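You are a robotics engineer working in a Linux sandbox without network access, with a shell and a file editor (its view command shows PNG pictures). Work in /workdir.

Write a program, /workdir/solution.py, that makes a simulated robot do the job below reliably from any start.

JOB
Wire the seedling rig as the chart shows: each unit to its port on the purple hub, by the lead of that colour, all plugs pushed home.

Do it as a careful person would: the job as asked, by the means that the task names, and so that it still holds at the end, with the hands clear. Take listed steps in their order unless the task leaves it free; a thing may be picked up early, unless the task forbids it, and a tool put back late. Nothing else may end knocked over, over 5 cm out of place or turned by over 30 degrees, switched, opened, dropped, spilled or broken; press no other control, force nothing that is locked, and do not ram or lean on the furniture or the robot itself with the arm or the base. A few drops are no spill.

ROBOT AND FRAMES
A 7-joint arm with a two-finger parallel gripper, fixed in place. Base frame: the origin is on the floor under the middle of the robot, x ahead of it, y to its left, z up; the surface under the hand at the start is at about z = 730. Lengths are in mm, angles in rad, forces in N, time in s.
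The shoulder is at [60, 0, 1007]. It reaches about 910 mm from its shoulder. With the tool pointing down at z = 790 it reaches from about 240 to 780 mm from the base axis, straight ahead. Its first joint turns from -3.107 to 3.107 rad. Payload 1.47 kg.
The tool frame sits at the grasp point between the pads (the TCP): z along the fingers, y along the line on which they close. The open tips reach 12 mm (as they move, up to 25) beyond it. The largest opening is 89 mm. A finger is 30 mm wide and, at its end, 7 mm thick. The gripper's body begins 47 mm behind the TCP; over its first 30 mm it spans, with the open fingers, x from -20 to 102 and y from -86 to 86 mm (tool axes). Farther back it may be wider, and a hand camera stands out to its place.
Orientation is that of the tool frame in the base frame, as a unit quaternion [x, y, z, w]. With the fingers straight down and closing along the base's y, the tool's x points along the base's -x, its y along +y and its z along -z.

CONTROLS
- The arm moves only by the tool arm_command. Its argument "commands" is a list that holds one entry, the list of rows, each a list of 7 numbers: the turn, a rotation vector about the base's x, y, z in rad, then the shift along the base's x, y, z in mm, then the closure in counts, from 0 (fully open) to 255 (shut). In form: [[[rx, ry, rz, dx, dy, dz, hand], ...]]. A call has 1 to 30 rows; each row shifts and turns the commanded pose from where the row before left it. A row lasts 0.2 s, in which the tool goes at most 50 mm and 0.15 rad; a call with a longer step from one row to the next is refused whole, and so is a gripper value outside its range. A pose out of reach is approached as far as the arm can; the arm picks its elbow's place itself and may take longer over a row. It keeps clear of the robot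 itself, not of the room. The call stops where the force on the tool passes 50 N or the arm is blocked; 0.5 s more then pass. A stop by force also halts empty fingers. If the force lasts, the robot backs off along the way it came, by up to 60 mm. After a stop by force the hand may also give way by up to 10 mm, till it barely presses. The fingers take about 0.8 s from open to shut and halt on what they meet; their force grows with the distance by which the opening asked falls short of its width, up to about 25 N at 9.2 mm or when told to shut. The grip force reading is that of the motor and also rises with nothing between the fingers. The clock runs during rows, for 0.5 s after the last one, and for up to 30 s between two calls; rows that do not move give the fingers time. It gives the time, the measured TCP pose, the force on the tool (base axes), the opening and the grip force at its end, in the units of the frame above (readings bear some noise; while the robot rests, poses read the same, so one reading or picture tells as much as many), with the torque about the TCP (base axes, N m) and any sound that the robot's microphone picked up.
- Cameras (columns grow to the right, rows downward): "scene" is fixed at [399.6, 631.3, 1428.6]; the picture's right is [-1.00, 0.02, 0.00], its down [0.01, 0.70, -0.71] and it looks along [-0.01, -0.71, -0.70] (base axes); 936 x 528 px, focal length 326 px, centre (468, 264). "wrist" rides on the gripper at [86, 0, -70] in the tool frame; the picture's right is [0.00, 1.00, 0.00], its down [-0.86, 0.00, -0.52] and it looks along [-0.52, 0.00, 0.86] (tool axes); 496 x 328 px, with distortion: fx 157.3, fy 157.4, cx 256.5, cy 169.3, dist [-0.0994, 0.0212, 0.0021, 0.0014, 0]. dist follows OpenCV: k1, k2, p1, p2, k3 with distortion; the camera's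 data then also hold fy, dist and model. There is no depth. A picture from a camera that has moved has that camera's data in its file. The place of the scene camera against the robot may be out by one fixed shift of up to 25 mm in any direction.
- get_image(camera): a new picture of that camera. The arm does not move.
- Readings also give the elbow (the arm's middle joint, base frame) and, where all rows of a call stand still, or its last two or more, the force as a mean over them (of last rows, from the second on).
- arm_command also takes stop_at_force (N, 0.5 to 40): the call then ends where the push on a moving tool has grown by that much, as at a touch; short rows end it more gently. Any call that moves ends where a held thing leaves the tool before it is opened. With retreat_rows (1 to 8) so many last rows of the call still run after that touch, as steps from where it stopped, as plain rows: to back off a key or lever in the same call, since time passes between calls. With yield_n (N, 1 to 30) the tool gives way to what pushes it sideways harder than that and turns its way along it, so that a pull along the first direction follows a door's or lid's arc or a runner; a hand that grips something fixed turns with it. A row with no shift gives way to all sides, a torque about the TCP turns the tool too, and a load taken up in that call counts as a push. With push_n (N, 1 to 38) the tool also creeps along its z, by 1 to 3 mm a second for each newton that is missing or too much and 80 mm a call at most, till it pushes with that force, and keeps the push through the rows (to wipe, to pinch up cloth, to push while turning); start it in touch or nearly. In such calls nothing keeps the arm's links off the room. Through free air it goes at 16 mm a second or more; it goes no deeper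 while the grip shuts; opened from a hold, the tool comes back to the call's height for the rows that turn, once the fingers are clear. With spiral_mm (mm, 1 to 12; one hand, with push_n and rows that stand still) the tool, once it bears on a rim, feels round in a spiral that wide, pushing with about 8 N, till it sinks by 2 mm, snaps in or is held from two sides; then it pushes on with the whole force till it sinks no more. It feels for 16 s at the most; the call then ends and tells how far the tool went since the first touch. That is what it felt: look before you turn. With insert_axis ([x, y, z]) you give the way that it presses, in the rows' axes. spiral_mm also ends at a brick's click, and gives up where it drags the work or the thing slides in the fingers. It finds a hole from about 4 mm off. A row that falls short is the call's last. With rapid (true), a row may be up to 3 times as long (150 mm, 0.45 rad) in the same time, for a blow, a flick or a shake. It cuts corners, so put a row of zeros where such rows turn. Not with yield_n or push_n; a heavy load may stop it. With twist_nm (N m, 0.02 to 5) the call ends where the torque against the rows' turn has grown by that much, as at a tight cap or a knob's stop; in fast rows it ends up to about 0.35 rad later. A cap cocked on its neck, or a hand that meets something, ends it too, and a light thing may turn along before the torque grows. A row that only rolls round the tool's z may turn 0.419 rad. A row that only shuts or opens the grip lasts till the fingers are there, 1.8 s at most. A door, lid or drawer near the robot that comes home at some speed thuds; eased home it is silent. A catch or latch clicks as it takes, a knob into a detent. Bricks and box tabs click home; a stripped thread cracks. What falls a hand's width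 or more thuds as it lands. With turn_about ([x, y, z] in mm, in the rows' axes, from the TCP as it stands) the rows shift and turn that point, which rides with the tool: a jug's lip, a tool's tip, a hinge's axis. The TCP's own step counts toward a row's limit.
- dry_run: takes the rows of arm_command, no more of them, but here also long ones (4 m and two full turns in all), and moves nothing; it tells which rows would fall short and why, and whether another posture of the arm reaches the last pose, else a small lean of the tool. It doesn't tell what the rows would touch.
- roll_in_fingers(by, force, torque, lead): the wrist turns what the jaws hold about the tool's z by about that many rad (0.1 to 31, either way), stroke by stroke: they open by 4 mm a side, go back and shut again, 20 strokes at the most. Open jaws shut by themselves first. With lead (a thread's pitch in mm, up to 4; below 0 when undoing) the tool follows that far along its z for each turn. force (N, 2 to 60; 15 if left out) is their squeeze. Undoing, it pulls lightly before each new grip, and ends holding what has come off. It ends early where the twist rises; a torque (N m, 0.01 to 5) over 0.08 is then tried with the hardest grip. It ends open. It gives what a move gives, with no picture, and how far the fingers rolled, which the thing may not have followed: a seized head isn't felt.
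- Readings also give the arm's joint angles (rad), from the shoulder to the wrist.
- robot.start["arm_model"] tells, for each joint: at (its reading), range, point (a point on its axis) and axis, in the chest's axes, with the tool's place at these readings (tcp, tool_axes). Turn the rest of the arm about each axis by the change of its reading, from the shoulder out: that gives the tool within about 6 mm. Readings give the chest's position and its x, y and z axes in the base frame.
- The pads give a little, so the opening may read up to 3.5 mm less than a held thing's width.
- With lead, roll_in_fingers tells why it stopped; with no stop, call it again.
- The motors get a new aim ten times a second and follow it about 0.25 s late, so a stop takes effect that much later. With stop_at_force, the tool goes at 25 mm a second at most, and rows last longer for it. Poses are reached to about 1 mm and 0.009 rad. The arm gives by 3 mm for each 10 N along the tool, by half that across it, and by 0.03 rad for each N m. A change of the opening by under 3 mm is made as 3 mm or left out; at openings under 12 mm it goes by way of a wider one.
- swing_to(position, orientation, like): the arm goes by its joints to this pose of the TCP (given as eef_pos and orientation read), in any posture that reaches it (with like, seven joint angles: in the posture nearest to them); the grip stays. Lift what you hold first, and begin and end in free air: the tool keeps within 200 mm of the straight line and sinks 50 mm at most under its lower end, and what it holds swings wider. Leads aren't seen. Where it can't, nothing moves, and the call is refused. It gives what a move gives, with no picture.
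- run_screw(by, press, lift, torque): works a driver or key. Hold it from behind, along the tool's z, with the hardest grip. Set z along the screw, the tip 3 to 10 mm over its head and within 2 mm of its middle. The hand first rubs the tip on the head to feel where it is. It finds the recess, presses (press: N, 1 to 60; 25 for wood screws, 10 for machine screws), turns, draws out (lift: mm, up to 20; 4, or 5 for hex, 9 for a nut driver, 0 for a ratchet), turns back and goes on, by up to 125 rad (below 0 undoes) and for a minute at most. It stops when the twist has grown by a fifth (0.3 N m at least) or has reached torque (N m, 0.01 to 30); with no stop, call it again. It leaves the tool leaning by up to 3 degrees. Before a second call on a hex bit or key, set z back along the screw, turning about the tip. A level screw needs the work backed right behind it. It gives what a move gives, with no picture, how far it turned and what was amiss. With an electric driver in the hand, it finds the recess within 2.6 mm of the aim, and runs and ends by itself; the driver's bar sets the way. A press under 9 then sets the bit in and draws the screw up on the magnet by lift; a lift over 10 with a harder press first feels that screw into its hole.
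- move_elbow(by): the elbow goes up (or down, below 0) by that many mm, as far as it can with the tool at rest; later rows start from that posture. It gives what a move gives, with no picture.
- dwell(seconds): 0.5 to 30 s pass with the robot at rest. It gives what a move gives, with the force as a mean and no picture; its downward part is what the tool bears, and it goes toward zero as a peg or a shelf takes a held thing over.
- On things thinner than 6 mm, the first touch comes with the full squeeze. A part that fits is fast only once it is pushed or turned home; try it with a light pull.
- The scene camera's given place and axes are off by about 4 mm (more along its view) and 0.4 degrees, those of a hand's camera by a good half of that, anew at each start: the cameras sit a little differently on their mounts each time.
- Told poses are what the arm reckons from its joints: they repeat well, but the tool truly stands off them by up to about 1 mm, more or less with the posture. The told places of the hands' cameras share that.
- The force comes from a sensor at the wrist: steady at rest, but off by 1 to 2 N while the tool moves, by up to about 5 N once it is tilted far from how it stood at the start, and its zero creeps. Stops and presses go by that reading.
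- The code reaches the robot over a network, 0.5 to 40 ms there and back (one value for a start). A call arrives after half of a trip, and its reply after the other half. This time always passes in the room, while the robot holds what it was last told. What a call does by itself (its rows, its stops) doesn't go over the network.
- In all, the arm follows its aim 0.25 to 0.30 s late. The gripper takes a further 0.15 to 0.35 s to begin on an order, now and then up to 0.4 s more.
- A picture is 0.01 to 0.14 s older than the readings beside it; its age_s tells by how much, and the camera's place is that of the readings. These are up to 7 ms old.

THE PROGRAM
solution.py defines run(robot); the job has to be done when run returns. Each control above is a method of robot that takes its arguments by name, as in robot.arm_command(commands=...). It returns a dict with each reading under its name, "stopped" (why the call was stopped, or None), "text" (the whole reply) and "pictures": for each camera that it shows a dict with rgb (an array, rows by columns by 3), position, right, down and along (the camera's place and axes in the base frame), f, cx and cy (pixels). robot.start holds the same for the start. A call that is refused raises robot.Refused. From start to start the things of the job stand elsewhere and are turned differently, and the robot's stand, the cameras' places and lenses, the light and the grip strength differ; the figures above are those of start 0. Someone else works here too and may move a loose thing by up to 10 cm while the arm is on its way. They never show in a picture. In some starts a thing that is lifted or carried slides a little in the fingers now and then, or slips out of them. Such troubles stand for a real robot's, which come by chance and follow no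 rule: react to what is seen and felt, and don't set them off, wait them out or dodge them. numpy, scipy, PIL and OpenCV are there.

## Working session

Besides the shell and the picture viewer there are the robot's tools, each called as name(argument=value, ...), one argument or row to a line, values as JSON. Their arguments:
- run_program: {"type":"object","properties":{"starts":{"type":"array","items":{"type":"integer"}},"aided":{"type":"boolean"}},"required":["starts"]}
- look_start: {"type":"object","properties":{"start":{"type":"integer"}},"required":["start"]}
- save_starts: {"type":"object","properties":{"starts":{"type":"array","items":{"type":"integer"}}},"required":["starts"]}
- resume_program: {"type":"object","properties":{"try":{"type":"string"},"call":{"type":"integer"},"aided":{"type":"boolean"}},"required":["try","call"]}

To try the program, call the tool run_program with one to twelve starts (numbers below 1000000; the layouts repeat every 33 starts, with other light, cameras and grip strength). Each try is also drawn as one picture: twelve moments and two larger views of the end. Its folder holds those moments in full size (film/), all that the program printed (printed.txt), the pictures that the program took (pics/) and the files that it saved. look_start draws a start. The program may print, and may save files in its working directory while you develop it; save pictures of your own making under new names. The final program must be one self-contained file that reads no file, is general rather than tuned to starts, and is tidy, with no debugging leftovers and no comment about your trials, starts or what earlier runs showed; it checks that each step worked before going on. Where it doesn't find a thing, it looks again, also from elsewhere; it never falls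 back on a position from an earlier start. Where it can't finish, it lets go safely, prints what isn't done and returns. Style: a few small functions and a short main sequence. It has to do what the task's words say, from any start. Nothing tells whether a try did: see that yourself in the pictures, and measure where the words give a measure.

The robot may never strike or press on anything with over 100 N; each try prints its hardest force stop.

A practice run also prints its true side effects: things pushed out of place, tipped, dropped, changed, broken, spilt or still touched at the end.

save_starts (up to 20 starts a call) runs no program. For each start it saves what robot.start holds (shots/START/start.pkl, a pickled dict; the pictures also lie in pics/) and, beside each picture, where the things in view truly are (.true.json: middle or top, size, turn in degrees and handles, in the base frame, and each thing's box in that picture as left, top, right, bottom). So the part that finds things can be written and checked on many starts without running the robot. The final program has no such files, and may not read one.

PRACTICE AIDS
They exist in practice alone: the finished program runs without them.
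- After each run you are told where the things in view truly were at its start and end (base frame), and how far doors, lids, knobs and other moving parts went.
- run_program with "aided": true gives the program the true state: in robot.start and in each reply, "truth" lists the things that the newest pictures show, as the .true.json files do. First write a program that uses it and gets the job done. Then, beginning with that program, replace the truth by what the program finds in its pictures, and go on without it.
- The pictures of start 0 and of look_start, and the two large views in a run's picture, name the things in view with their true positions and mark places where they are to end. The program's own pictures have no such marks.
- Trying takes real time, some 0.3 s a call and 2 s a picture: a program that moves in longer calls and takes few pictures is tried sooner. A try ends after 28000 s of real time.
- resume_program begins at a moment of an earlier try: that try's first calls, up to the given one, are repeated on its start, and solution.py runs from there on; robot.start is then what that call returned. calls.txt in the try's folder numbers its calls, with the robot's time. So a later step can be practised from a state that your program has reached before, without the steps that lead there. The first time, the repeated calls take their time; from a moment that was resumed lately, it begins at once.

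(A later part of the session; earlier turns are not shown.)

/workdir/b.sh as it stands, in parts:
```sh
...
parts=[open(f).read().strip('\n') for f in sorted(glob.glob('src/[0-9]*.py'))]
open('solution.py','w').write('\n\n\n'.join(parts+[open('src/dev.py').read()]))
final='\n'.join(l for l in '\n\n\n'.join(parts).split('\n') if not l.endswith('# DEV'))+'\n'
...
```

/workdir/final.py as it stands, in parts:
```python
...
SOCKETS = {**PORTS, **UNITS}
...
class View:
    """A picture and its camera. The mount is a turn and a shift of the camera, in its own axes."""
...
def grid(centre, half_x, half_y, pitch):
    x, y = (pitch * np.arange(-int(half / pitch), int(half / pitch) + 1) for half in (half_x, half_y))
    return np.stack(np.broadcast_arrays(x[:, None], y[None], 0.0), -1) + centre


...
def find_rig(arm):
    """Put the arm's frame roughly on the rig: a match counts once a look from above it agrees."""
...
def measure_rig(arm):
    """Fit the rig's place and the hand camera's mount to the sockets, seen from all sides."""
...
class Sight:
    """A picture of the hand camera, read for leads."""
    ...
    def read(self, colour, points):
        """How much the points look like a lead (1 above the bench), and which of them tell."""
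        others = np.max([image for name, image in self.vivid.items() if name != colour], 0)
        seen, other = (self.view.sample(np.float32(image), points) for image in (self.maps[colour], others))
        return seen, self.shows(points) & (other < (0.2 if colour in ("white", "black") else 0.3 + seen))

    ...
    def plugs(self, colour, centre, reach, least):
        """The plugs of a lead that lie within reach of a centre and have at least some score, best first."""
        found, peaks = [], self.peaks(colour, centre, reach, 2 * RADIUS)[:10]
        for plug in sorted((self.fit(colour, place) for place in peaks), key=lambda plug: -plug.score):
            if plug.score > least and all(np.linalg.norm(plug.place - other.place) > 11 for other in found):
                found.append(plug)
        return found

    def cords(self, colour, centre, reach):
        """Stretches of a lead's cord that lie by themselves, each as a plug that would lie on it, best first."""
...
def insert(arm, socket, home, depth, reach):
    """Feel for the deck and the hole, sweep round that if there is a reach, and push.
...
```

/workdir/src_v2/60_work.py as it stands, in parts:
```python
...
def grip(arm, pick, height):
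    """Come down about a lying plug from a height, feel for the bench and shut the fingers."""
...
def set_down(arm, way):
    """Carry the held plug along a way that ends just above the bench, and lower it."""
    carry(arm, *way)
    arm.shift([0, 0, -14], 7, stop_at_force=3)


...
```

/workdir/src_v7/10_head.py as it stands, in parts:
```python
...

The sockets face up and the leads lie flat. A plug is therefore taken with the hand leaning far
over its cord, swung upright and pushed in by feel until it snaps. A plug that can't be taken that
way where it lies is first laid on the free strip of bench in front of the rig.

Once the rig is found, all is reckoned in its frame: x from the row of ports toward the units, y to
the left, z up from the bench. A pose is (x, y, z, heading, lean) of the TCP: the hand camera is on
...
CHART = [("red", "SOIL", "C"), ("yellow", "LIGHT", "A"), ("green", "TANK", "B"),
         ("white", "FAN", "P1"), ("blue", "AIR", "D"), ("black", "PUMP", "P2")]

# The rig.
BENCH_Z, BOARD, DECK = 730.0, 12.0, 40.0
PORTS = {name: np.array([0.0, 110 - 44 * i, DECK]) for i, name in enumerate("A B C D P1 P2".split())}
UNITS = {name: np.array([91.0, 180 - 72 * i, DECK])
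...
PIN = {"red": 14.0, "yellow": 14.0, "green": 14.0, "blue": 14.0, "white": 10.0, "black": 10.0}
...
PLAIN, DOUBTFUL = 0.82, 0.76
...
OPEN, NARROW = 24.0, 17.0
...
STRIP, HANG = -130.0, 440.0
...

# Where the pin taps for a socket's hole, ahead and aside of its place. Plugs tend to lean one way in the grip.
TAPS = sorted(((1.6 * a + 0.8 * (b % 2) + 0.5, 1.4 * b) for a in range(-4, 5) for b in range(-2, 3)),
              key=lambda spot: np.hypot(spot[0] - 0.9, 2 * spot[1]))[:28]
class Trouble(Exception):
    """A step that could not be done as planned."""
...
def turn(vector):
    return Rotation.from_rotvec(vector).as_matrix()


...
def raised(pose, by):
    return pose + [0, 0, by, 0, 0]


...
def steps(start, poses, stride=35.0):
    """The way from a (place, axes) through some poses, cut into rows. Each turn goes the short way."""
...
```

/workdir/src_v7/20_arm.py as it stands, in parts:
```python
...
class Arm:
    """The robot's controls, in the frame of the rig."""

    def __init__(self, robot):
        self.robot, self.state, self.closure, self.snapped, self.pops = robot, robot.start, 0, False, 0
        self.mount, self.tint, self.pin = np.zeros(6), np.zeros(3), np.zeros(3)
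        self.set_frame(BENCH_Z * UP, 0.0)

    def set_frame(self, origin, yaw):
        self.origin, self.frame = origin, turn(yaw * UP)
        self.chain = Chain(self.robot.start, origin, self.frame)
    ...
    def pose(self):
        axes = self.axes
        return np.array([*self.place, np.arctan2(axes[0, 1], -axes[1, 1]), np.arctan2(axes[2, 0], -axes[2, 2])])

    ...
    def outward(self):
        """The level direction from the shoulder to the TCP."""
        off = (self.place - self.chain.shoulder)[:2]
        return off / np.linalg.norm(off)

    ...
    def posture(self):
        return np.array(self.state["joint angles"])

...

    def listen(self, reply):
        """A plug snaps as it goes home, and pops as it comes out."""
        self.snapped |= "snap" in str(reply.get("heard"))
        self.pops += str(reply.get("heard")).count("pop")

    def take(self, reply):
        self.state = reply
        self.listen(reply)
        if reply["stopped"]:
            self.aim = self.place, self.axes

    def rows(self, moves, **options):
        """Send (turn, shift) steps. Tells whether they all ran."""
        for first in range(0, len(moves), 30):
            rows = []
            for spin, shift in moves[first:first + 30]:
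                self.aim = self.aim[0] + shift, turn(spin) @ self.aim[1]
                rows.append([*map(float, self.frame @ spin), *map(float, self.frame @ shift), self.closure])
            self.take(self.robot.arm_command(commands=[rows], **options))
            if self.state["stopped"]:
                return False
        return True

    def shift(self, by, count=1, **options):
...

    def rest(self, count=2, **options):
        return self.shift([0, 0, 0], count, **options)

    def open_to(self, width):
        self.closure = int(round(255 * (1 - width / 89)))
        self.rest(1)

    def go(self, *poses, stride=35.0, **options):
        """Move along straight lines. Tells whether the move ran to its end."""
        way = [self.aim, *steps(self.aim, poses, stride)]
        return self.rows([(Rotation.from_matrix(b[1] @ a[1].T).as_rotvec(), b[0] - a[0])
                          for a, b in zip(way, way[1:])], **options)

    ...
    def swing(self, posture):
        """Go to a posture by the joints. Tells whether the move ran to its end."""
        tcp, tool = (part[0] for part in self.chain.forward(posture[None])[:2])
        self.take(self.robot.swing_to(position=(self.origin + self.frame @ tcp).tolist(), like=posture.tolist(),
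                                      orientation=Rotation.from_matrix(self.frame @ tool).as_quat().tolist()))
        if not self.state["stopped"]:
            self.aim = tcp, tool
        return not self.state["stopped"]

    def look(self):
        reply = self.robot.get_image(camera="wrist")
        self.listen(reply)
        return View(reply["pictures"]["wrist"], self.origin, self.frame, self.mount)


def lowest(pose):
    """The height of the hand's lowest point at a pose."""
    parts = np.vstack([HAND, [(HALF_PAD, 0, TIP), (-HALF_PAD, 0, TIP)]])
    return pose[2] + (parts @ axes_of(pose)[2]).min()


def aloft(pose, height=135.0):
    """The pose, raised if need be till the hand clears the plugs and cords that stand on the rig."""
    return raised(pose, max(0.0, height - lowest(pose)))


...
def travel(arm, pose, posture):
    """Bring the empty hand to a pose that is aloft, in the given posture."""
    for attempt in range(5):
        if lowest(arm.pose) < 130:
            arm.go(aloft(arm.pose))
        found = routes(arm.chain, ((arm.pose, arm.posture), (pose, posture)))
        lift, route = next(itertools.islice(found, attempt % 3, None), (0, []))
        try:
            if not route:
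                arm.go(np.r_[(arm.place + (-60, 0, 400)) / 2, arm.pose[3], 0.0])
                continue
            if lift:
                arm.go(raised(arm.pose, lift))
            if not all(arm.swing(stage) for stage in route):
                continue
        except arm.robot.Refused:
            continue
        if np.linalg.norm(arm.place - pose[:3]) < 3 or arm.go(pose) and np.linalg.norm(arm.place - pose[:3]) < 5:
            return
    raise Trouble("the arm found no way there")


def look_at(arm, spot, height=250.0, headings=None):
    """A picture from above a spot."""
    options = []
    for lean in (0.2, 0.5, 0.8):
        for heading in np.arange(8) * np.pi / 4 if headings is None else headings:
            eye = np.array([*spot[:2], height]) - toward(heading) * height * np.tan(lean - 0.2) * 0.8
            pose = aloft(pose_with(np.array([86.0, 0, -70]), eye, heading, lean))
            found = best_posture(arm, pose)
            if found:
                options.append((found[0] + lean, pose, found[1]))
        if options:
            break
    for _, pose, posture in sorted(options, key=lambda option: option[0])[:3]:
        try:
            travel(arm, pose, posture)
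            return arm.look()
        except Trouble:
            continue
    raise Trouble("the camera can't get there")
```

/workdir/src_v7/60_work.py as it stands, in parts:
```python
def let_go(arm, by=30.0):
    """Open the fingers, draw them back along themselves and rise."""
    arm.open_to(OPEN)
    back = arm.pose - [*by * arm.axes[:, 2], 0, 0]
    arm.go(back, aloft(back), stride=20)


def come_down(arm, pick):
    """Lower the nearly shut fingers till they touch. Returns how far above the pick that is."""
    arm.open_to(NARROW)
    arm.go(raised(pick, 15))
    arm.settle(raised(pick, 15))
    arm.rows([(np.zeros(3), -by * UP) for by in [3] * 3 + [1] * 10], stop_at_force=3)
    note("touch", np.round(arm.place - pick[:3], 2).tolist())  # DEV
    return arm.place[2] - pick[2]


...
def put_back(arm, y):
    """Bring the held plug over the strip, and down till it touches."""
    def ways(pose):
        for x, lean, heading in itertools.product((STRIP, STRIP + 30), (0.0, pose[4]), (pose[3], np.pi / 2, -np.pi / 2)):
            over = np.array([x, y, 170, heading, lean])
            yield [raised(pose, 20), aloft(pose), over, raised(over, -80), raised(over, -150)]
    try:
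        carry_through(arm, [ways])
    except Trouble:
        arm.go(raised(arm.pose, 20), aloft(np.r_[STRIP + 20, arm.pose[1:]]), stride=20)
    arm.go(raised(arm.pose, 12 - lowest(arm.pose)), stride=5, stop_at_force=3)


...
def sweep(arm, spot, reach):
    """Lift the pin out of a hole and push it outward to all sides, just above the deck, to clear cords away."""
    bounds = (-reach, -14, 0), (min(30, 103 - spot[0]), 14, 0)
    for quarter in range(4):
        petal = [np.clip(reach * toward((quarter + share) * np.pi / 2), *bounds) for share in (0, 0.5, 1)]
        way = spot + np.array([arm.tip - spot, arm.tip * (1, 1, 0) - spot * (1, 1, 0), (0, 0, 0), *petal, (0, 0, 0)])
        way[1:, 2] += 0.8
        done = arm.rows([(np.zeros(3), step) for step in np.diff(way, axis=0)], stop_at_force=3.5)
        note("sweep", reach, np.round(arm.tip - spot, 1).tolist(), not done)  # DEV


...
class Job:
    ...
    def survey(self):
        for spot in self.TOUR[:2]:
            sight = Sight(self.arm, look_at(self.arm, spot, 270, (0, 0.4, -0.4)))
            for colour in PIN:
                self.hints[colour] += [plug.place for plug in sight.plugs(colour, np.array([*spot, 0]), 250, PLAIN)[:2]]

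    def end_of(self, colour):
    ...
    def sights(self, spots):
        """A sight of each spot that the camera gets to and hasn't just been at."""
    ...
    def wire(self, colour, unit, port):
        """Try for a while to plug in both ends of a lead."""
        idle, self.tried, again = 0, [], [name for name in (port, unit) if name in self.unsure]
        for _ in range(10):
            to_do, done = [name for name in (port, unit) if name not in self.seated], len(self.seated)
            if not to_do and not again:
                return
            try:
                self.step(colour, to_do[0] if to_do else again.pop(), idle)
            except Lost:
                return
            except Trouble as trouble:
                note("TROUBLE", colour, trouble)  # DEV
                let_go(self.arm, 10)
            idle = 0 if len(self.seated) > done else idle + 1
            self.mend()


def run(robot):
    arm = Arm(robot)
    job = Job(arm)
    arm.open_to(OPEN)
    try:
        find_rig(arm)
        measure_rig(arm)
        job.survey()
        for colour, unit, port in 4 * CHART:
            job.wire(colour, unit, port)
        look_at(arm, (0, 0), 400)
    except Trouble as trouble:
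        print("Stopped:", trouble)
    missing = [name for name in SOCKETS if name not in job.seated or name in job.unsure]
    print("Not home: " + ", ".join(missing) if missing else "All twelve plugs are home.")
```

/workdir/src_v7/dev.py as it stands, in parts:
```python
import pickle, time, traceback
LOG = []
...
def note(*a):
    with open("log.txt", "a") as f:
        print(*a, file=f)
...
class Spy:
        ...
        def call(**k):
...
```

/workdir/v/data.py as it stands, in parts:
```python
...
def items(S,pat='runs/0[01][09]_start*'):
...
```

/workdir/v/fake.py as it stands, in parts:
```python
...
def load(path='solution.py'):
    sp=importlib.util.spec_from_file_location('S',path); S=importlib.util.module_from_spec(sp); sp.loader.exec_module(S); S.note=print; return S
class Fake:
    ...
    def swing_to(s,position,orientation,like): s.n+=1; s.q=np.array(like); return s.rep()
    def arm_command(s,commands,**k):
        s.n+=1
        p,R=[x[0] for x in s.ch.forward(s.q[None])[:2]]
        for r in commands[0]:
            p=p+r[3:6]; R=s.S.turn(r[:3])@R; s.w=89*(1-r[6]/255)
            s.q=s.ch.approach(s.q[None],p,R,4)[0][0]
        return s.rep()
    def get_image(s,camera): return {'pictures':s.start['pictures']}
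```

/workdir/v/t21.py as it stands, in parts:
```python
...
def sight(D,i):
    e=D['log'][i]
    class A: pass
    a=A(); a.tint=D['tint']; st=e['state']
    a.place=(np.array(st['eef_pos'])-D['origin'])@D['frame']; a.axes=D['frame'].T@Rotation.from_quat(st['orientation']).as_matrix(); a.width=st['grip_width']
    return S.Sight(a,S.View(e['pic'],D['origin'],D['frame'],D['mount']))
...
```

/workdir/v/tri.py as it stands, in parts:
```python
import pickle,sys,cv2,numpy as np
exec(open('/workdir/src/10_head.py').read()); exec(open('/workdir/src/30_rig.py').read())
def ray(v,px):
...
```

View /workdir/v/a.png

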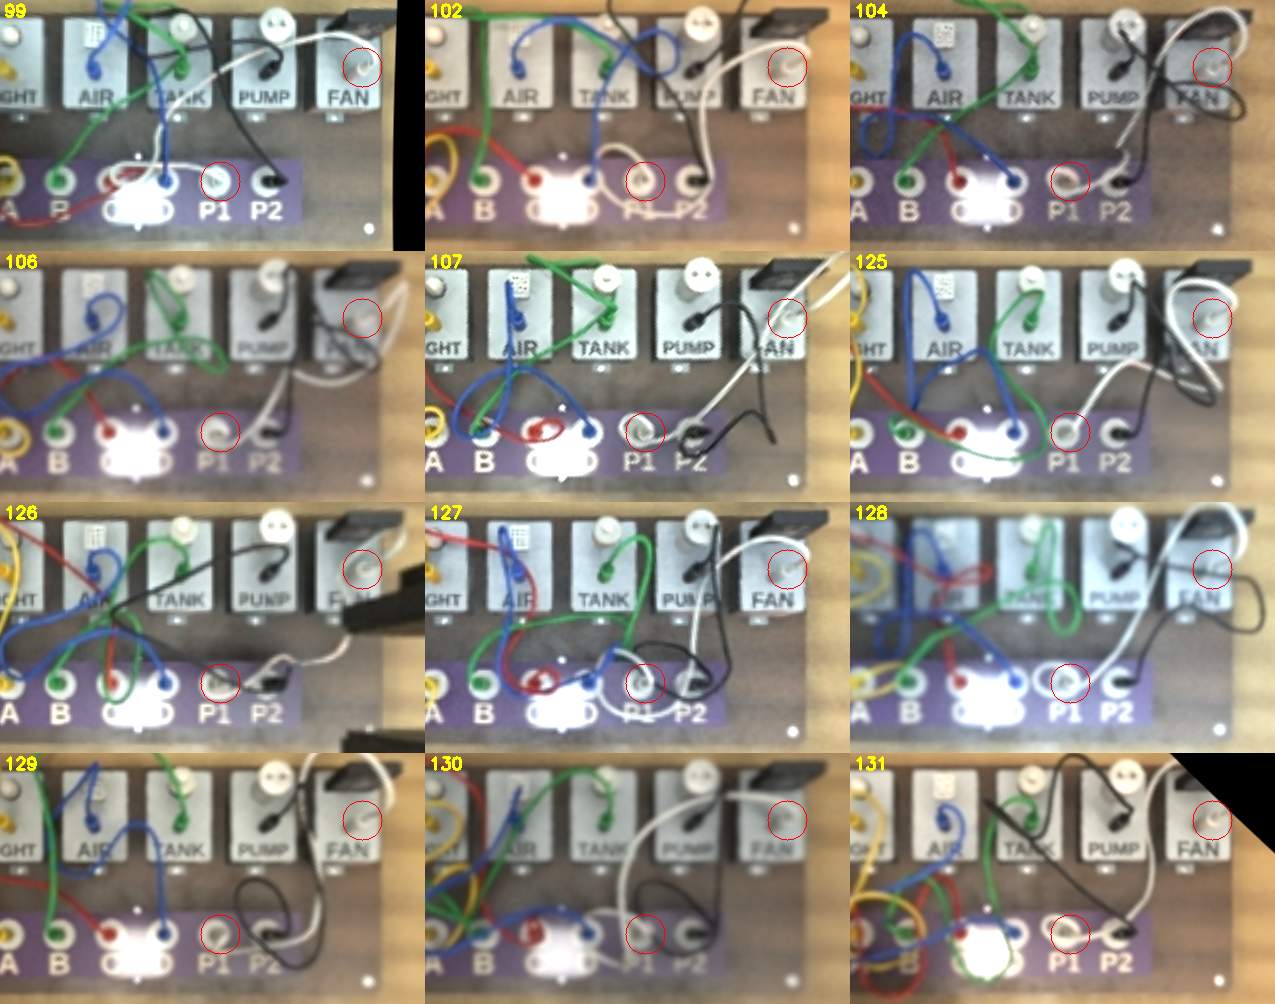

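```bash
cd /workdir && cat > v/t26.py <<'E'
# colour at a socket's plug in overview pictures: full against empty
import sys,glob,pickle,re,numpy as np,collections,types
sys.path.insert(0,'/workdir')
import final as S
from scipy.spatial.transform import Rotation
R=collections.defaultdict(list)
def score(sight,colour,name):
    pts=S.grid(S.SOCKETS[name],2,2,2).reshape(1,-1,3)+np.array([3,9,15,21])[:,None,None]*S.UP
    seen,tells=sight.read(colour,pts)
    return (np.median(seen[tells]) if tells.mean()>0.5 else np.nan)
for run in sorted(glob.glob('/workdir/runs/024_start*')+glob.glob('/workdir/runs/027_start*')):
    D=pickle.load(open(run+'/data.pkl','rb')); L=open(run+'/log.txt').read().split('\n')
    done=[]; items=[]
    for l in L:
        if l.startswith('OVERVIEW'):
            _,c,i=l.split(); done.append(c); items.append((int(i),list(done)))
    items.append((len(D['log'])-1,list(S.PIN)))
    for i,done in items:
        e=D['log'][i]; st=e['state']
        arm=types.SimpleNamespace(place=(np.array(st['eef_pos'])-D['origin'])@D['frame'],axes=D['frame'].T@Rotation.from_quat(st['orientation']).as_matrix(),width=st['grip_width'],tint=D['tint'])
        s=S.Sight(arm,S.View(e['pic'],D['origin'],D['frame'],D['mount']))
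        for c,u,p in S.CHART:
            for n in (u,p): R[(c,n,c in done)].append(score(s,c,n))
for k in sorted(R):
    a=np.array(R[k]); print(k,len(a),'nan',int(np.isnan(a).sum()),np.round(np.nanpercentile(a,[0,5,50,95,100]),2))
E
python v/t26.py
```

```text
('black', 'P2', False) 60 nan 0 [-0.17 -0.14 -0.07  0.02  0.05]
('black', 'P2', True) 37 nan 0 [0.57 0.89 1.15 1.38 1.48]
('black', 'PUMP', False) 60 nan 0 [-0.01  0.04  0.12  0.21  0.22]
('black', 'PUMP', True) 37 nan 0 [1.02 1.05 1.16 1.31 1.43]
('blue', 'AIR', False) 48 nan 0 [0.   0.   0.   0.03 0.03]
('blue', 'AIR', True) 49 nan 0 [0.39 0.86 1.01 1.08 1.09]
('blue', 'D', False) 48 nan 0 [0. 0. 0. 0. 0.]
('blue', 'D', True) 49 nan 0 [0.27 0.65 1.07 1.1  1.1 ]
('green', 'B', False) 24 nan 3 [0. 0. 0. 0. 0.]
('green', 'B', True) 73 nan 11 [0.59 0.65 0.82 0.95 1.03]
('green', 'TANK', False) 24 nan 0 [0. 0. 0. 0. 0.]
('green', 'TANK', True) 73 nan 0 [0.   0.33 0.86 0.93 0.98]
('red', 'C', True) 97 nan 0 [0.38 0.7  1.07 1.1  1.1 ]
('red', 'SOIL', True) 97 nan 3 [0.91 1.   1.1  1.1  1.1 ]
('white', 'FAN', False) 36 nan 0 [0.85 0.92 1.11 1.27 1.44]
('white', 'FAN', True) 61 nan 1 [0.03 0.14 0.43 0.74 0.82]
('white', 'P1', False) 36 nan 0 [0.91 1.06 1.29 1.45 1.55]
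('white', 'P1', True) 61 nan 4 [-0.08  0.05  0.49  1.15  1.35]
('yellow', 'A', False) 12 nan 0 [0. 0. 0. 0. 0.]
('yellow', 'A', True) 85 nan 0 [0.  0.5 1.1 1.1 1.1]
('yellow', 'LIGHT', False) 12 nan 0 [0. 0. 0. 0. 0.]
('yellow', 'LIGHT', True) 85 nan 0 [0.58 0.86 1.1  1.1  1.1 ]
```

```bash
cd /workdir && for r in 018 019 020 021 024 027; do echo "== $r: $(ls -d runs/${r}_* | wc -l) runs"; grep -h "^TROUBLE" runs/${r}_*/log.txt | cut -d' ' -f3- | sort | uniq -c | sort -rn; grep -h "^EVENT" runs/${r}_*/log.txt | cut -d' ' -f3- | cut -c1-70 | sed -E 's/row [0-9]+/row N/' | sort | uniq -c | sort -rn | head -8; done 2>/dev/null | cut -c1-120
```

```text
== 018: 1 runs
== 019: 1 runs
== 020: 1 runs
== 021: 12 runs
     28 the fingers did not shut on the plug alone
     23 the hand can't get at the socket
     10 something lies under the fingers
      8 the plug doesn't lie where it did
      6 the hand is not where it was sent
      4 the plug sits wrong in the fingers, or something lies on the socket
      3 the fingers did not shut on the cord alone
      2 the pin sticks in the mouth of the hole
      2 the pin did not find the hole
      2 the lead was lost or caught on the way
      1 the arm can't bring the plug there
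    162 snap 
     27 pop 
      2  stopped in row N: the held thing left the tool; the commanded pose is
      1 thud, thud 
      1 thud stopped in row N: the held thing left the tool; the commanded po
      1 snap stopped in row N: the force on the tool passed its limit at 50 N 
== 024: 12 runs
     10 something lies under the fingers
      2 the plug sits wrong in the fingers, or something lies on the socket
      2 the pin did not find the hole
      2 the arm can't bring the plug there
      1 the plug doesn't lie where it did
      1 the plug did not stay in the socket
      1 the hand is not where it was sent
    158 snap 
     15 pop 
      1 snap stopped in row N: the force on the tool passed its limit at 50 N 
== 027: 12 runs
     14 something lies under the fingers
      3 the plug sits wrong in the fingers, or something lies on the socket
      3 the arm can't bring the plug there
      2 the plug doesn't lie where it did
      1 the plug did not stay in the socket
      1 the fingers did not shut on the plug alone
    156 snap 
     13 pop 
      1 snap stopped in row N: the force on the tool passed its limit at 50 N 
```

```bash
cd /workdir && grep -l "held thing left" runs/*/log.txt; for f in $(grep -l "held thing left" runs/02*/log.txt); do echo "=== $f"; grep -v "^push\|^tap" $f | grep -B7 -A9 "EVENT.*held thing left" | cut -c1-175; done | head -90
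```

```text
runs/011_start0/log.txt
runs/012_start0/log.txt
runs/013_start1/log.txt
runs/016_start15/log.txt
runs/021_start13/log.txt
runs/021_start24/log.txt
runs/021_start7/log.txt
=== runs/021_start13/log.txt
DRAW OUT black P2 150.0 True
  #961 swing   t 1231.0 real 1987 [479.0, 230.6, 889.0] F [0.5, 0.2, -0.1] w 23.8 q [0.34, 0.12, 0.17, 2.13, -0.03, 0.89, -0.27]  
  #962 arm_c 2  t 1231.9 real 1988 [478.7, 231.0, 846.4] F [0.5, -0.3, 0.3] w 23.8 q [0.34, 0.19, 0.17, 2.18, -0.04, 0.77, -0.26]  
  #963 arm_c 6 {'stop_at_force': 8} t 1234.3 real 1990 [479.0, 231.5, 801.6] F [-0.3, -0.4, 0.2] w 23.8 q [0.35, 0.29, 0.16, 2.2, -0.07, 0.65, -0.24]  
higher 0.3
  #964 arm_c 1  t 1235.8 real 1994 [477.5, 233.6, 802.5] F [-2.01, 2.05, 1.42] w 12.2 q [0.34, 0.29, 0.16, 2.2, -0.07, 0.66, -0.24]  
  #965 arm_c 5  t 1237.3 real 1998 [477.5, 233.3, 809.5] F [-0.7, 1.3, 0.4] w 11.9 q [0.34, 0.27, 0.17, 2.2, -0.06, 0.68, -0.25]  stopped in row 3: the held thing left the too
EVENT #965  stopped in row 3: the held thing left the tool; the commanded pose is now the measured one
  #966 arm_c 30  t 1244.0 real 2015 [124.2, 355.4, 1169.9] F [0.1, -0.3, 0.1] w 12.2 q [0.61, -0.42, 0.56, 1.78, 0.22, 1.71, -0.43] pop 
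EVENT #966 pop 
hang [-161.3, 229.6, 439.9, 0.8, 0.0]
  #967 arm_c 18  t 1248.2 real 2026 [352.2, 129.7, 960.1] F [0.0, -0.2, -0.2] w 12.2 q [0.42, -0.51, -0.01, 2.54, -0.0, 1.11, -1.18]  
  #968 arm_c 12  t 1251.2 real 2033 [479.2, 230.3, 857.0] F [0.2, -0.1, -0.7] w 12.2 q [0.33, 0.17, 0.17, 2.17, -0.04, 0.8, -0.26]  
  #969 arm_c 2  t 1252.1 real 2035 [474.9, 234.1, 820.2] F [0.3, -1.5, 3.0] w 11.9 q [0.35, 0.24, 0.17, 2.2, -0.07, 0.7, -0.22]  
  #970 arm_c 1  t 1252.8 real 2038 [475.4, 234.7, 819.8] F [0.7, -2.4, 5.3] w 11.9 q [0.35, 0.25, 0.17, 2.2, -0.07, 0.7, -0.22]  
  #971 arm_c 1  t 1253.6 real 2040 [475.4, 235.0, 819.8] F [0.9, -2.8, 5.8] w 11.9 q [0.35, 0.25, 0.17, 2.2, -0.07, 0.7, -0.22]  
  #972 arm_c 1  t 1254.3 real 2042 [475.4, 234.6, 819.8] F [1.6, -3.1, 6.7] w 11.9 q [0.34, 0.24, 0.17, 2.21, -0.06, 0.69, -0.24]  
=== runs/021_start24/log.txt
  #875 arm_c 1  t 1123.2 real 1943 [519.4, 261.8, 845.6] F [-0.7, 0.1, -1.3] w 23.6 q [0.52, 0.34, -0.0, 1.97, 0.0, 0.83, -0.27]  
  #876 arm_c 1  t 1124.0 real 1943 [519.3, 263.1, 846.7] F [-0.6, 0.1, -1.0] w 23.6 q [0.52, 0.34, -0.0, 1.97, 0.0, 0.83, -0.26]  
  #877 arm_c 1  t 1124.7 real 1944 [520.2, 262.7, 845.6] F [-1.0, -0.2, -0.7] w 23.6 q [0.52, 0.35, -0.0, 1.96, -0.0, 0.84, -0.27]  
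  #878 arm_c 6 {'stop_at_force': 8} t 1127.1 real 1949 [520.0, 262.5, 801.0] F [-0.8, -0.2, -0.9] w 23.6 q [0.52, 0.43, 0.0, 1.99, -0.0, 0.73, -0.27]  
higher -0.3
  #879 arm_c 1  t 1128.7 real 1953 [520.1, 262.1, 801.8] F [-0.57, -0.3, -0.47] w 12.7 q [0.52, 0.42, 0.0, 2.0, -0.0, 0.72, -0.27]  
  #880 arm_c 5  t 1130.6 real 1959 [520.1, 261.5, 815.7] F [0.8, -1.9, -1.2] w 11.6 q [0.52, 0.39, -0.0, 1.99, -0.01, 0.76, -0.26]  stopped in row 5: the held thing left the t
EVENT #880  stopped in row 5: the held thing left the tool; the commanded pose is now the measured one
  #881 arm_c 30  t 1137.3 real 1978 [645.3, -90.9, 1168.9] F [-1.0, 0.1, -1.0] w 6.1 q [0.17, 0.03, -0.36, 1.62, 0.11, 1.0, -0.21] pop 
EVENT #881 pop 
hang [-161.0, -405.0, 438.9, -0.8, 0.5]
  #882 arm_c 18 {'stop_at_force': 9} t 1154.0 real 2016 [418.5, 134.7, 958.7] F [-0.8, 0.1, -1.5] w 6.1 q [0.27, -0.59, 0.16, 2.77, -0.24, 0.51, 0.62]  
  #883 arm_c 13 {'stop_at_force': 9} t 1163.6 real 2036 [517.0, 262.3, 854.9] F [-0.7, -0.2, -1.1] w 6.1 q [0.54, 0.32, -0.02, 1.97, 0.02, 0.86, -0.28]  
  #884 arm_c 2 {'stop_at_force': 9} t 1165.5 real 2040 [515.2, 265.7, 836.6] F [-0.8, 0.6, -0.4] w 6.1 q [0.54, 0.35, -0.02, 1.99, 0.02, 0.8, -0.27]  stopped in row 2: the for
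TROUBLE white the lead was lost or caught on the way
  #885 arm_c 1  t 1166.7 real 2042 [514.9, 264.8, 836.8] F [-0.75, 0.12, -1.1] w 23.9 q [0.55, 0.35, -0.02, 1.99, 0.01, 0.81, -0.27]  
  #886 arm_c 4  t 1168.1 real 2045 [514.2, 263.5, 889.1] F [-1.1, -0.2, -1.7] w 23.9 q [0.54, 0.27, -0.02, 1.93, 0.0, 0.95, -0.26]  
=== runs/021_start7/log.txt
  #136 arm_c 2  t 187.0 real 253 [420.7, 291.3, 846.1] F [-0.8, -0.5, -0.5] w 23.4 q [0.46, 0.15, 0.23, 2.23, -0.06, 0.76, -0.07]  
  #137 arm_c 6 {'stop_at_force': 8} t 189.4 real 254 [421.1, 290.9, 801.8] F [-0.3, -0.4, 0.0] w 23.4 q [0.53, 0.25, 0.15, 2.26, -0.07, 0.64, -0.06]  
higher 0.5
  #138 arm_c 1  t 190.8 real 256 [421.3, 290.8, 801.9] F [-0.1, -0.59, 0.0] w 11.9 q [0.53, 0.25, 0.15, 2.26, -0.07, 0.64, -0.06]  
  #139 arm_c 5  t 192.3 real 259 [421.0, 291.6, 821.8] F [-0.2, -0.4, -0.7] w 11.9 q [0.53, 0.21, 0.16, 2.25, -0.06, 0.69, -0.07] pop 
EVENT #139 pop 
  #140 arm_c 30  t 199.0 real 275 [88.9, 410.3, 1170.7] F [-0.6, -0.2, -0.4] w 0.0 q [0.72, -0.23, 0.66, 1.64, 0.14, 1.68, 1.36] thud stopped in row 30: the held thing left th
EVENT #140 thud stopped in row 30: the held thing left the tool; the commanded pose is now the measured one
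TROUBLE red the lead was lost or caught on the way
  #141 arm_c 1  t 200.4 real 276 [89.1, 410.3, 1170.6] F [-0.43, -0.27, -0.49] w 24.1 q [0.72, -0.23, 0.66, 1.64, 0.14, 1.68, 1.36]  
  #142 arm_c 2  t 201.3 real 277 [89.4, 410.1, 1180.4] F [-0.4, -0.5, 0.0] w 24.1 q [0.71, -0.21, 0.66, 1.6, 0.13, 1.71, 1.37]  
  #143 swing   t 203.3 real 278 [77.2, 362.2, 894.9] F [-0.4, -0.1, -0.1] w 24.1 q [1.75, -0.3, -0.12, 2.58, -0.32, 0.83, 1.55]  
  #144 pic wrist 17 
search red 17 [-130.0, 282.0] ['(-183.0,346.5,6 h0.65 s0.88)'] T(90,179,59 t4) T(-182,347,6 t90)
SHIFT red SOIL (-183.0,346.5,6 h0.65 s0.88) lean 17 mess 0.1
  #145 swing   t 206.9 real 283 [61.4, 390.9, 893.1] F [-0.3, -0.4, -0.1] w 24.1 q [1.89, -0.35, -0.33, 2.7, -0.31, 0.5, 0.38]  
  #146 arm_c 3  t 208.0 real 284 [61.9, 390.2, 809.1] F [-0.5, -0.5, -0.3] w 24.1 q [1.85, -0.07, -0.33, 2.77, -0.33, 0.15, 0.4]  
```

```bash
cd /workdir && grep -h "^calib" runs/02[147]_*/log.txt | awk '{print $2,$3,$(NF-1),$NF}' | tr '\n' ';'; echo; for r in runs/027_*; do grep -c "pic wrist" <(sed '/^calib/q' $r/log.txt); done | tr '\n' ' '; cat v/t19.py | head -30; python v/t19.py 027 2>&1 | tail -12
```

```text
5 50 [0.11 0.29];5 46 [0.09 0.28];5 46 [0.15 0.49];5 50 [0.09 0.28];5 52 [0.11 0.35];5 48 [0.15 0.65];5 43 [0.12 0.34];5 52 [0.11 0.39];5 49 0.3 ];5 53 [0.09 0.27];5 45 [0.11 0.27];5 46 [0.13 0.27];5 49 [0.1 0.25];5 52 [0.08 0.23];5 47 [0.07 0.22];5 47 [0.08 0.19];5 49 [0.08 0.31];5 45 [0.11 0.32];5 48 [0.11 0.32];5 52 [0.09 0.21];5 52 [0.11 0.33];5 49 0.2 ];5 49 0.2 ];5 54 [0.09 0.31];5 49 0.3 ];5 48 [0.16 0.49];5 48 [0.1 0.32];5 52 [0.08 0.38];5 50 [0.12 0.33];5 47 [0.16 0.49];5 49 [0.09 0.26];5 46 0.3 ];5 48 [0.13 0.28];5 48 [0.09 0.21];5 52 0.3 ];5 50 [0.11 0.32];
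6 6 6 6 6 6 6 6 6 6 6 6 import sys,re,glob,numpy as np
np.set_printoptions(precision=2,suppress=True,linewidth=150)
rows=[]
P=re.compile(r"\((-?\d+\.\d),(-?\d+\.\d),(\d+) h(-?\d\.\d+)")
for run in sorted(sum((glob.glob(f'/workdir/runs/{n}_start*') for n in sys.argv[1:]),[])):
    want=None; last=[]; fresh={}
    for l in open(run+'/log.txt'):
        w=l.split()
        if l.startswith('PLAN') and float(w[-1])!=0:
            p=[float(v) for v in P.search(l).groups()]
            o=[q for q in last if abs(q[0]-p[0])+abs(q[1]-p[1])>3]
            hand=0
            if o:
                d=np.array(o[0][:2])-p[:2]; hand=np.sign(np.cos(p[3])*d[1]-np.sin(p[3])*d[0])
            want=dict(col=w[1],name=w[2],y=float(w[-1]),hand=hand,lean=float(w[w.index('lean')+1]),h0=p[3],run=run[14:],first=w[1] not in fresh); fresh[w[1]]=1
        elif l.startswith(('SHIFT','DRAG')): fresh[w[1]]=1; want=None
        elif l.startswith(('TROUBLE','DRAW')): want=None
        elif l.startswith('hang') and want: want['hang']=[float(x) for x in re.search(r'\[(.*?)\]',l)[1].split(',')]
        elif l.startswith('hover') and want: want['home']=float(re.search(r'\[(.*?),',l)[1])
        elif l.startswith('search'):
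            last=[[float(v) for v in m] for m in P.findall(l)]
            if want and w[1]==want['col'] and 'hang' in want:
                m=re.search(r'T\((-?\d+),(-?\d+),(-?\d+)',l)
                if last: want['at']=last[0]
                elif m and int(m[3])>0: want['at']=[float(m[1]),float(m[2]),float(m[3]),9]
                else: want['at']=[-215,np.nan,0,9]
                rows.append(want); want=None
if __name__=='__main__':
    print(len(rows))
    R=[r for r in rows if r['hand']]
73
67 {'1': np.float64(-116.98), 'hx': np.float64(0.34)} res 28.0
67 {'1': np.float64(-1254.71), 'hx': np.float64(95.52), 'cos': np.float64(-4753.62)} res 27.1
67 {'1': np.float64(-962.13), 'hx': np.float64(71.0), 'cos': np.float64(-3529.4), 'sin*hand': np.float64(-8.25)} res 26.3
67 {'1': np.float64(-1068.08), 'hx': np.float64(79.75), 'cos': np.float64(-3971.39), 'sin*hand': np.float64(-6.27), 'hand*side': np.float64(-1.92), 'sin*side': np.float64(-7.26), 'cos*hand*side': np.float64(7.85), 'lean': np.float64(2.78)} res 25.0
[35 32  0  0]
```

```bash
cd /workdir && for r in runs/027_*; do grep -v "^  #\|^push\|^tap" $r/log.txt | grep -B3 "^LOST" | grep "^search\|^LOST" | sed "s/^/${r##*start} /"; done | cut -c1-150; python - <<'P'
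import sys; sys.argv=['x','027']; sys.path.insert(0,'/workdir/v')
import t19, numpy as np
print(sorted(round(r['at'][0]) for r in t19.rows))
P
```

```text
102 search green 25 [-100.0, -160.0] [] 
102 search green 26 [-60.0, 470.0] [] 
102 search green 27 [-60.0, -450.0] [] 
102 LOST green
104 search yellow 16 [-130.0, -150.0] ['(-63.5,-102.9,6 h-1.75 s0.93)'] 
104 LOST yellow
107 search yellow 14 [-130.0, -150.0] ['(-74.0,-201.0,6 h-1.39 s0.97)'] 
107 LOST yellow
125 search red 10 [-130.0, 282.0] [] 
125 search red 11 [-80.0, -300.0] [] 
125 search red 12 [-90.0, 0.0] [] 
125 LOST red
125 search yellow 47 [-131.0, -148.0] ['(-131.2,-147.4,6 h2.79 s0.85)', '(-132.1,-165.2,6 h2.57 s0.79)'] 
125 LOST yellow
126 search black 37 [-80.0, 300.0] [] 
126 search black 38 [-80.0, -300.0] [] 
126 search black 39 [-90.0, 0.0] [] 
126 LOST black
128 search black 42 [-155.0, 90.0] ['(-153.1,89.1,6 h3.05 s0.95)'] 
128 LOST black
130 search red 14 [-131.0, 306.0] ['(-130.4,306.2,6 h2.55 s0.97)'] 
130 LOST red
131 search green 18 [-130.0, -194.0] ['(-69.1,-150.0,6 h-1.70 s0.97)'] 
131 LOST green
131 search black 35 [-130.0, -240.0] ['(-131.8,-240.9,6 h-0.91 s0.96)'] 
131 LOST black
99 search yellow 14 [-130.0, -150.0] ['(-70.3,-174.6,6 h-0.98 s0.97)'] 
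99 LOST yellow
[-215, -215, -215, -166, -162, -150, -144, -143, -142, -142, -141, -139, -135, -135, -134, -134, -132, -130, -128, -127, -126, -125, -124, -122, -122, -120, -120, -120, -120, -119, -119, -118, -118, -118, -117, -117, -116, -116, -116, -115, -114, -114, -114, -114, -114, -114, -113, -113, -112, -109, -109, -108, -108, -108, -107, -107, -106, -106, -105, -104, -103, -98, -98, -96, -95, -93, -90, -90, -85, -74, -70, -69, -64]
```

```bash
cd /workdir && cat v/show.py | head -20; python - <<'P'
import pickle,numpy as np,cv2
T=[]
for r,i in (("125",10),("126",36),("126",37),("102",18),("102",19),("102",28)):
    D=pickle.load(open(f'/workdir/runs/027_start{r}/data.pkl','rb'))
    im=np.asarray(D['log'][i]['pic']['rgb']).copy(); im=cv2.resize(im,None,fx=1.25,fy=1.25,interpolation=cv2.INTER_CUBIC)
    cv2.putText(im,f'{r}:{i}',(4,18),0,0.6,(255,255,0),2); T.append(im)
cv2.imwrite('/workdir/v/a.png',np.vstack([np.hstack(T[i:i+2]) for i in (0,2,4)])[...,::-1])
P
grep -v "^  #\|^push\|^tap" runs/027_start102/log.txt | grep -A16 "PLAN yellow LIGHT" | cut -c1-130;  grep -v "^  #\|^push\|^tap" runs/027_start126/log.txt | grep -A14 "PLAN black P2" | cut -c1-130
```

```text
import pickle,sys,cv2,numpy as np
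run=sys.argv[1]; idx=[int(a) for a in sys.argv[3:]]; cols=int(sys.argv[2])
D=pickle.load(open(f'/workdir/runs/{run}/data.pkl','rb'))
ims=[]
for i in idx or range(len(D['log'])):
    im=np.ascontiguousarray(D['log'][i]['pic']['rgb'][...,::-1]).astype(np.uint8)
    if im.shape[1]!=496: im=cv2.resize(im,(496,328))
    cv2.putText(im,f"{i} #{D['log'][i]['n']}",(3,14),0,0.5,(255,0,255),1); ims.append(im)
while len(ims)%cols: ims.append(np.zeros_like(ims[0]))
cv2.imwrite('/workdir/v/a.png',np.vstack([np.hstack(ims[i:i+cols]) for i in range(0,len(ims),cols)]))
PLAN yellow LIGHT (-103.7,-180.7,6 h-1.81 s0.97) lean 52 mess 0.0 land 0
close (-104.1,-181.1,6 h-1.81 s0.97) 
touch [-0.04, -0.23, -0.77]
hover 17 [3.69, -0.66]
deck 0.7
EVENT #394 snap 
snap 3.9 9.9
regrip 12.1
firm
search green 18 [-152.0, 350.0] [] 
search green 19 [-80.0, 300.0] [] 
search green 20 [-80.0, -300.0] [] 
search green 21 [-90.0, 0.0] [] 
search green 22 [60.0, 320.0] [] 
search green 23 [60.0, -320.0] [] 
search green 24 [-100.0, 160.0] [] 
search green 25 [-100.0, -160.0] [] 
PLAN black P2 (-98.0,426.0,6 h2.53 s0.95) lean 58 mess 0.0 land 150.0
close (-97.6,425.6,6 h2.49 s0.89) 
touch [-0.24, -0.6, -1.1]
hang [-172.84, 230.0, 440.0, 2.34, 0.0]
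hover 35 [2.59, -0.56]
deck 1.1
EVENT #747 snap 
snap 4.1 9.7
regrip 11.5
firm
search black 36 [-130.0, 150.0] [] 
search black 37 [-80.0, 300.0] [] 
search black 38 [-80.0, -300.0] [] 
search black 39 [-90.0, 0.0] [] 
LOST black
```

View /workdir/v/a.png

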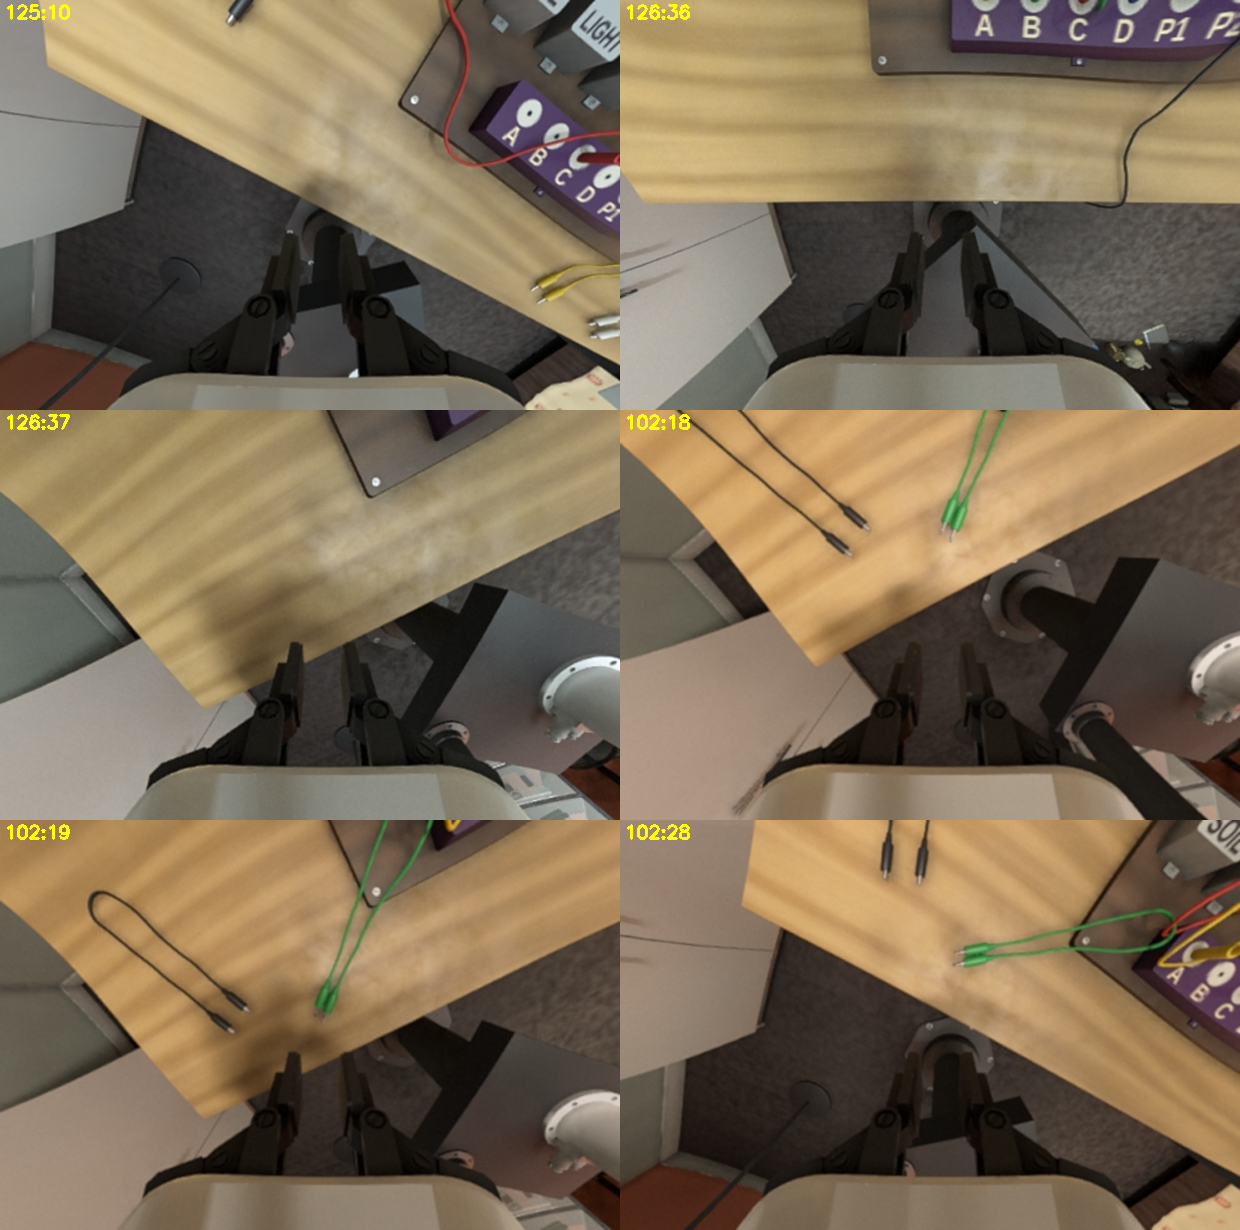

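```bash
cd /workdir && python - <<'P'
def sub(p, pairs):
    s=open(p).read()
    for a,b in pairs:
        assert s.count(a)==1,(p,a,s.count(a))
        s=s.replace(a,b)
    open(p,'w').write(s)

sub('src/10_head.py',[
('''The sockets face up and the leads lie flat. A plug is therefore taken with the hand leaning far
over its cord, swung upright and pushed in by feel until it snaps. A plug that can't be taken that
way where it lies is first laid on the free strip of bench in front of the rig.
''','''The sockets face up and the leads lie flat. A plug is therefore taken with the hand leaning far
over its cord, swung upright and pushed in by feel until it snaps. The first plug of a lead goes to
the hub, and on its way the other is trailed onto the free strip of bench in front of the rig. A
plug that can't be taken where it lies is first laid on that strip too.
'''),
('''# Where the pin taps for a socket's hole, ahead and aside of its place. Plugs tend to lean one way in the grip.
''','''# Where the pin taps for a socket's hole, ahead and aside of its place, from the middle outward.
'''),
])
sub('src/20_arm.py',[
('''    """The robot's controls, in the frame of the rig."""
''','''    """The robot's controls, in the frame of the rig. The aim is the (place, axes) last commanded."""
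'''),
('''    def listen(self, reply):
        """A plug snaps as it goes home, and pops as it comes out."""
        self.snapped |= "snap" in str(reply.get("heard"))
        self.pops += str(reply.get("heard")).count("pop")

    def take(self, reply):
        self.state = reply
        self.listen(reply)
        if reply["stopped"]:
            self.aim = self.place, self.axes

    def rows(self, moves, **options):
        """Send (turn, shift) steps. Tells whether they all ran."""
        for first in range(0, len(moves), 30):
            rows = []
            for spin, shift in moves[first:first + 30]:
                self.aim = self.aim[0] + shift, turn(spin) @ self.aim[1]
                rows.append([*map(float, self.frame @ spin), *map(float, self.frame @ shift), self.closure])
            self.take(self.robot.arm_command(commands=[rows], **options))
            if self.state["stopped"]:
                return False
        return True
''','''    def call(self, control, **arguments):
        """Use a control and listen: a plug snaps as it goes home, and pops as it comes out."""
        try:
            reply = control(**arguments)
        except self.robot.Refused as refusal:
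            raise Trouble(f"the robot refused: {refusal}") from refusal
        self.snapped |= "snap" in str(reply.get("heard"))
        self.pops += str(reply.get("heard")).count("pop")
        return reply

    def move(self, control, aim, **arguments):
        """Use a control that moves the arm to an aim. Tells whether it ran to its end."""
        self.state = self.call(control, **arguments)
        self.aim = (self.place, self.axes) if self.state["stopped"] else aim
        return not self.state["stopped"]

    def rows(self, moves, **options):
        """Send (turn, shift) steps. Tells whether they all ran."""
        for first in range(0, len(moves), 30):
            rows, (place, axes) = [], self.aim
            for spin, shift in moves[first:first + 30]:
                place, axes = place + shift, turn(spin) @ axes
                rows.append([*map(float, self.frame @ spin), *map(float, self.frame @ shift), self.closure])
            if not self.move(self.robot.arm_command, (place, axes), commands=[rows], **options):
                return False
        return True
'''),
('''        self.take(self.robot.swing_to(position=(self.origin + self.frame @ tcp).tolist(), like=posture.tolist(),
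                                      orientation=Rotation.from_matrix(self.frame @ tool).as_quat().tolist()))
        if not self.state["stopped"]:
            self.aim = tcp, tool
        return not self.state["stopped"]

    def look(self):
        reply = self.robot.get_image(camera="wrist")
        self.listen(reply)
        return View(reply["pictures"]["wrist"], self.origin, self.frame, self.mount)
''','''        return self.move(self.robot.swing_to, (tcp, tool), position=(self.origin + self.frame @ tcp).tolist(),
                         orientation=Rotation.from_matrix(self.frame @ tool).as_quat().tolist(), like=posture.tolist())

    def look(self):
        picture = self.call(self.robot.get_image, camera="wrist")["pictures"]["wrist"]
        return View(picture, self.origin, self.frame, self.mount)
'''),
('''        except arm.robot.Refused:
''','''        except Trouble:
'''),
('''    def rest(self, count=2, **options):
        return self.shift([0, 0, 0], count, **options)

    def open_to(self, width):
        self.closure = int(round(255 * (1 - width / 89)))
        self.rest(1)
''','''    def rest(self, count):
        self.shift([0, 0, 0], count)

    def open_to(self, width):
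        self.closure = int(round(255 * (1 - width / 89)))
        self.rest(1)
'''),
])
sub('src/60_work.py',[
('''def come_down(arm, pick):''','''def set_down(arm):
    """Lower whatever the fingers hold till it touches, and let go."""
    if arm.closure == 255 and arm.width > 0.5 and lowest(arm.pose) > 12:
        arm.go(raised(arm.pose, 12 - lowest(arm.pose)), stride=5, stop_at_force=3)
    let_go(arm, 10)


def come_down(arm, pick):'''),
('''    """Bring the held plug over the strip, and down till it touches."""''','''    """Bring the held plug back over the strip."""'''),
('''        arm.go(raised(arm.pose, 20), aloft(np.r_[STRIP + 20, arm.pose[1:]]), stride=20)
    arm.go(raised(arm.pose, 12 - lowest(arm.pose)), stride=5, stop_at_force=3)
''','''        arm.go(raised(arm.pose, 20), aloft(np.r_[STRIP + 20, arm.pose[1:]]), stride=20)
'''),
('''                note("TROUBLE", colour, trouble)  # DEV
                let_go(self.arm, 10)
''','''                note("TROUBLE", colour, trouble)  # DEV
                set_down(self.arm)
'''),
('''        for spot in self.TOUR[:2]:
            sight = Sight(self.arm, look_at(self.arm, spot, 270, (0, 0.4, -0.4)))
            for colour in PIN:
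                self.hints[colour] += [plug.place for plug in sight.plugs(colour, np.array([*spot, 0]), 250, PLAIN)[:2]]
''','''        """Note where the plugs lie to either side of the rig."""
        for spot, sight in self.sights(self.TOUR[:2]):
            for colour in PIN:
                self.hints[colour] += [plug.place for plug in sight.plugs(colour, spot, 250, PLAIN)[:2]]
'''),
('''        done = arm.rows([(np.zeros(3), step) for step in np.diff(way, axis=0)], stop_at_force=3.5)
        note("sweep", reach, np.round(arm.tip - spot, 1).tolist(), not done)  # DEV
''','''        arm.rows([(np.zeros(3), step) for step in np.diff(way, axis=0)], stop_at_force=3.5)
        note("sweep", reach, np.round(arm.tip - spot, 1).tolist(), bool(arm.state["stopped"]))  # DEV
'''),
('''    arm.open_to(OPEN)
    try:
        find_rig(arm)
        measure_rig(arm)
        job.survey()
        for colour, unit, port in 4 * CHART:
            job.wire(colour, unit, port)
        look_at(arm, (0, 0), 400)
    except Trouble as trouble:
        print("Stopped:", trouble)
''','''    try:
        arm.open_to(OPEN)
        find_rig(arm)
        measure_rig(arm)
        job.survey()
        for colour, unit, port in ROUNDS * CHART:
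            job.wire(colour, unit, port)
        stand_back(arm)
    except Trouble as trouble:
        print("Stopped:", trouble)
        set_down(arm)
'''),
('''def run(robot):''','''def stand_back(arm):
    """Take the hand well clear of the cords."""
    look_at(arm, (0, 0), 400)


def run(robot):'''),
('''            except Trouble as trouble:
                note("TROUBLE", colour, trouble)  # DEV
''','''            except Trouble:
                note("TROUBLE", colour, sys.exc_info()[1])  # DEV
'''),
])
sub('src/10_head.py',[('''("white", "FAN", "P1"), ("blue", "AIR", "D"), ("black", "PUMP", "P2")]
''','''("white", "FAN", "P1"), ("blue", "AIR", "D"), ("black", "PUMP", "P2")]

# How often the chart is gone through, to come back to leads that had to be left.
ROUNDS = 4
''')])
sub('src/dev.py',[('import pickle, time, traceback','import pickle, sys, time, traceback')])
P
./b.sh; awk 'length>120' final.py | wc -l; awk 'length>120{print FILENAME": "FNR": "length}' final.py | head -30; python -m pyflakes final.py; sed -n '/^class Job/,$p' final.py | head -0; grep -n "def " final.py | wc -l
```

```text
1311 final.py
8
final.py: 198: 121
final.py: 580: 122
final.py: 632: 122
final.py: 715: 129
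final.py: 911: 121
final.py: 1076: 123
final.py: 1100: 121
final.py: 1155: 123
129
python3.13: No module named pyflakes
```

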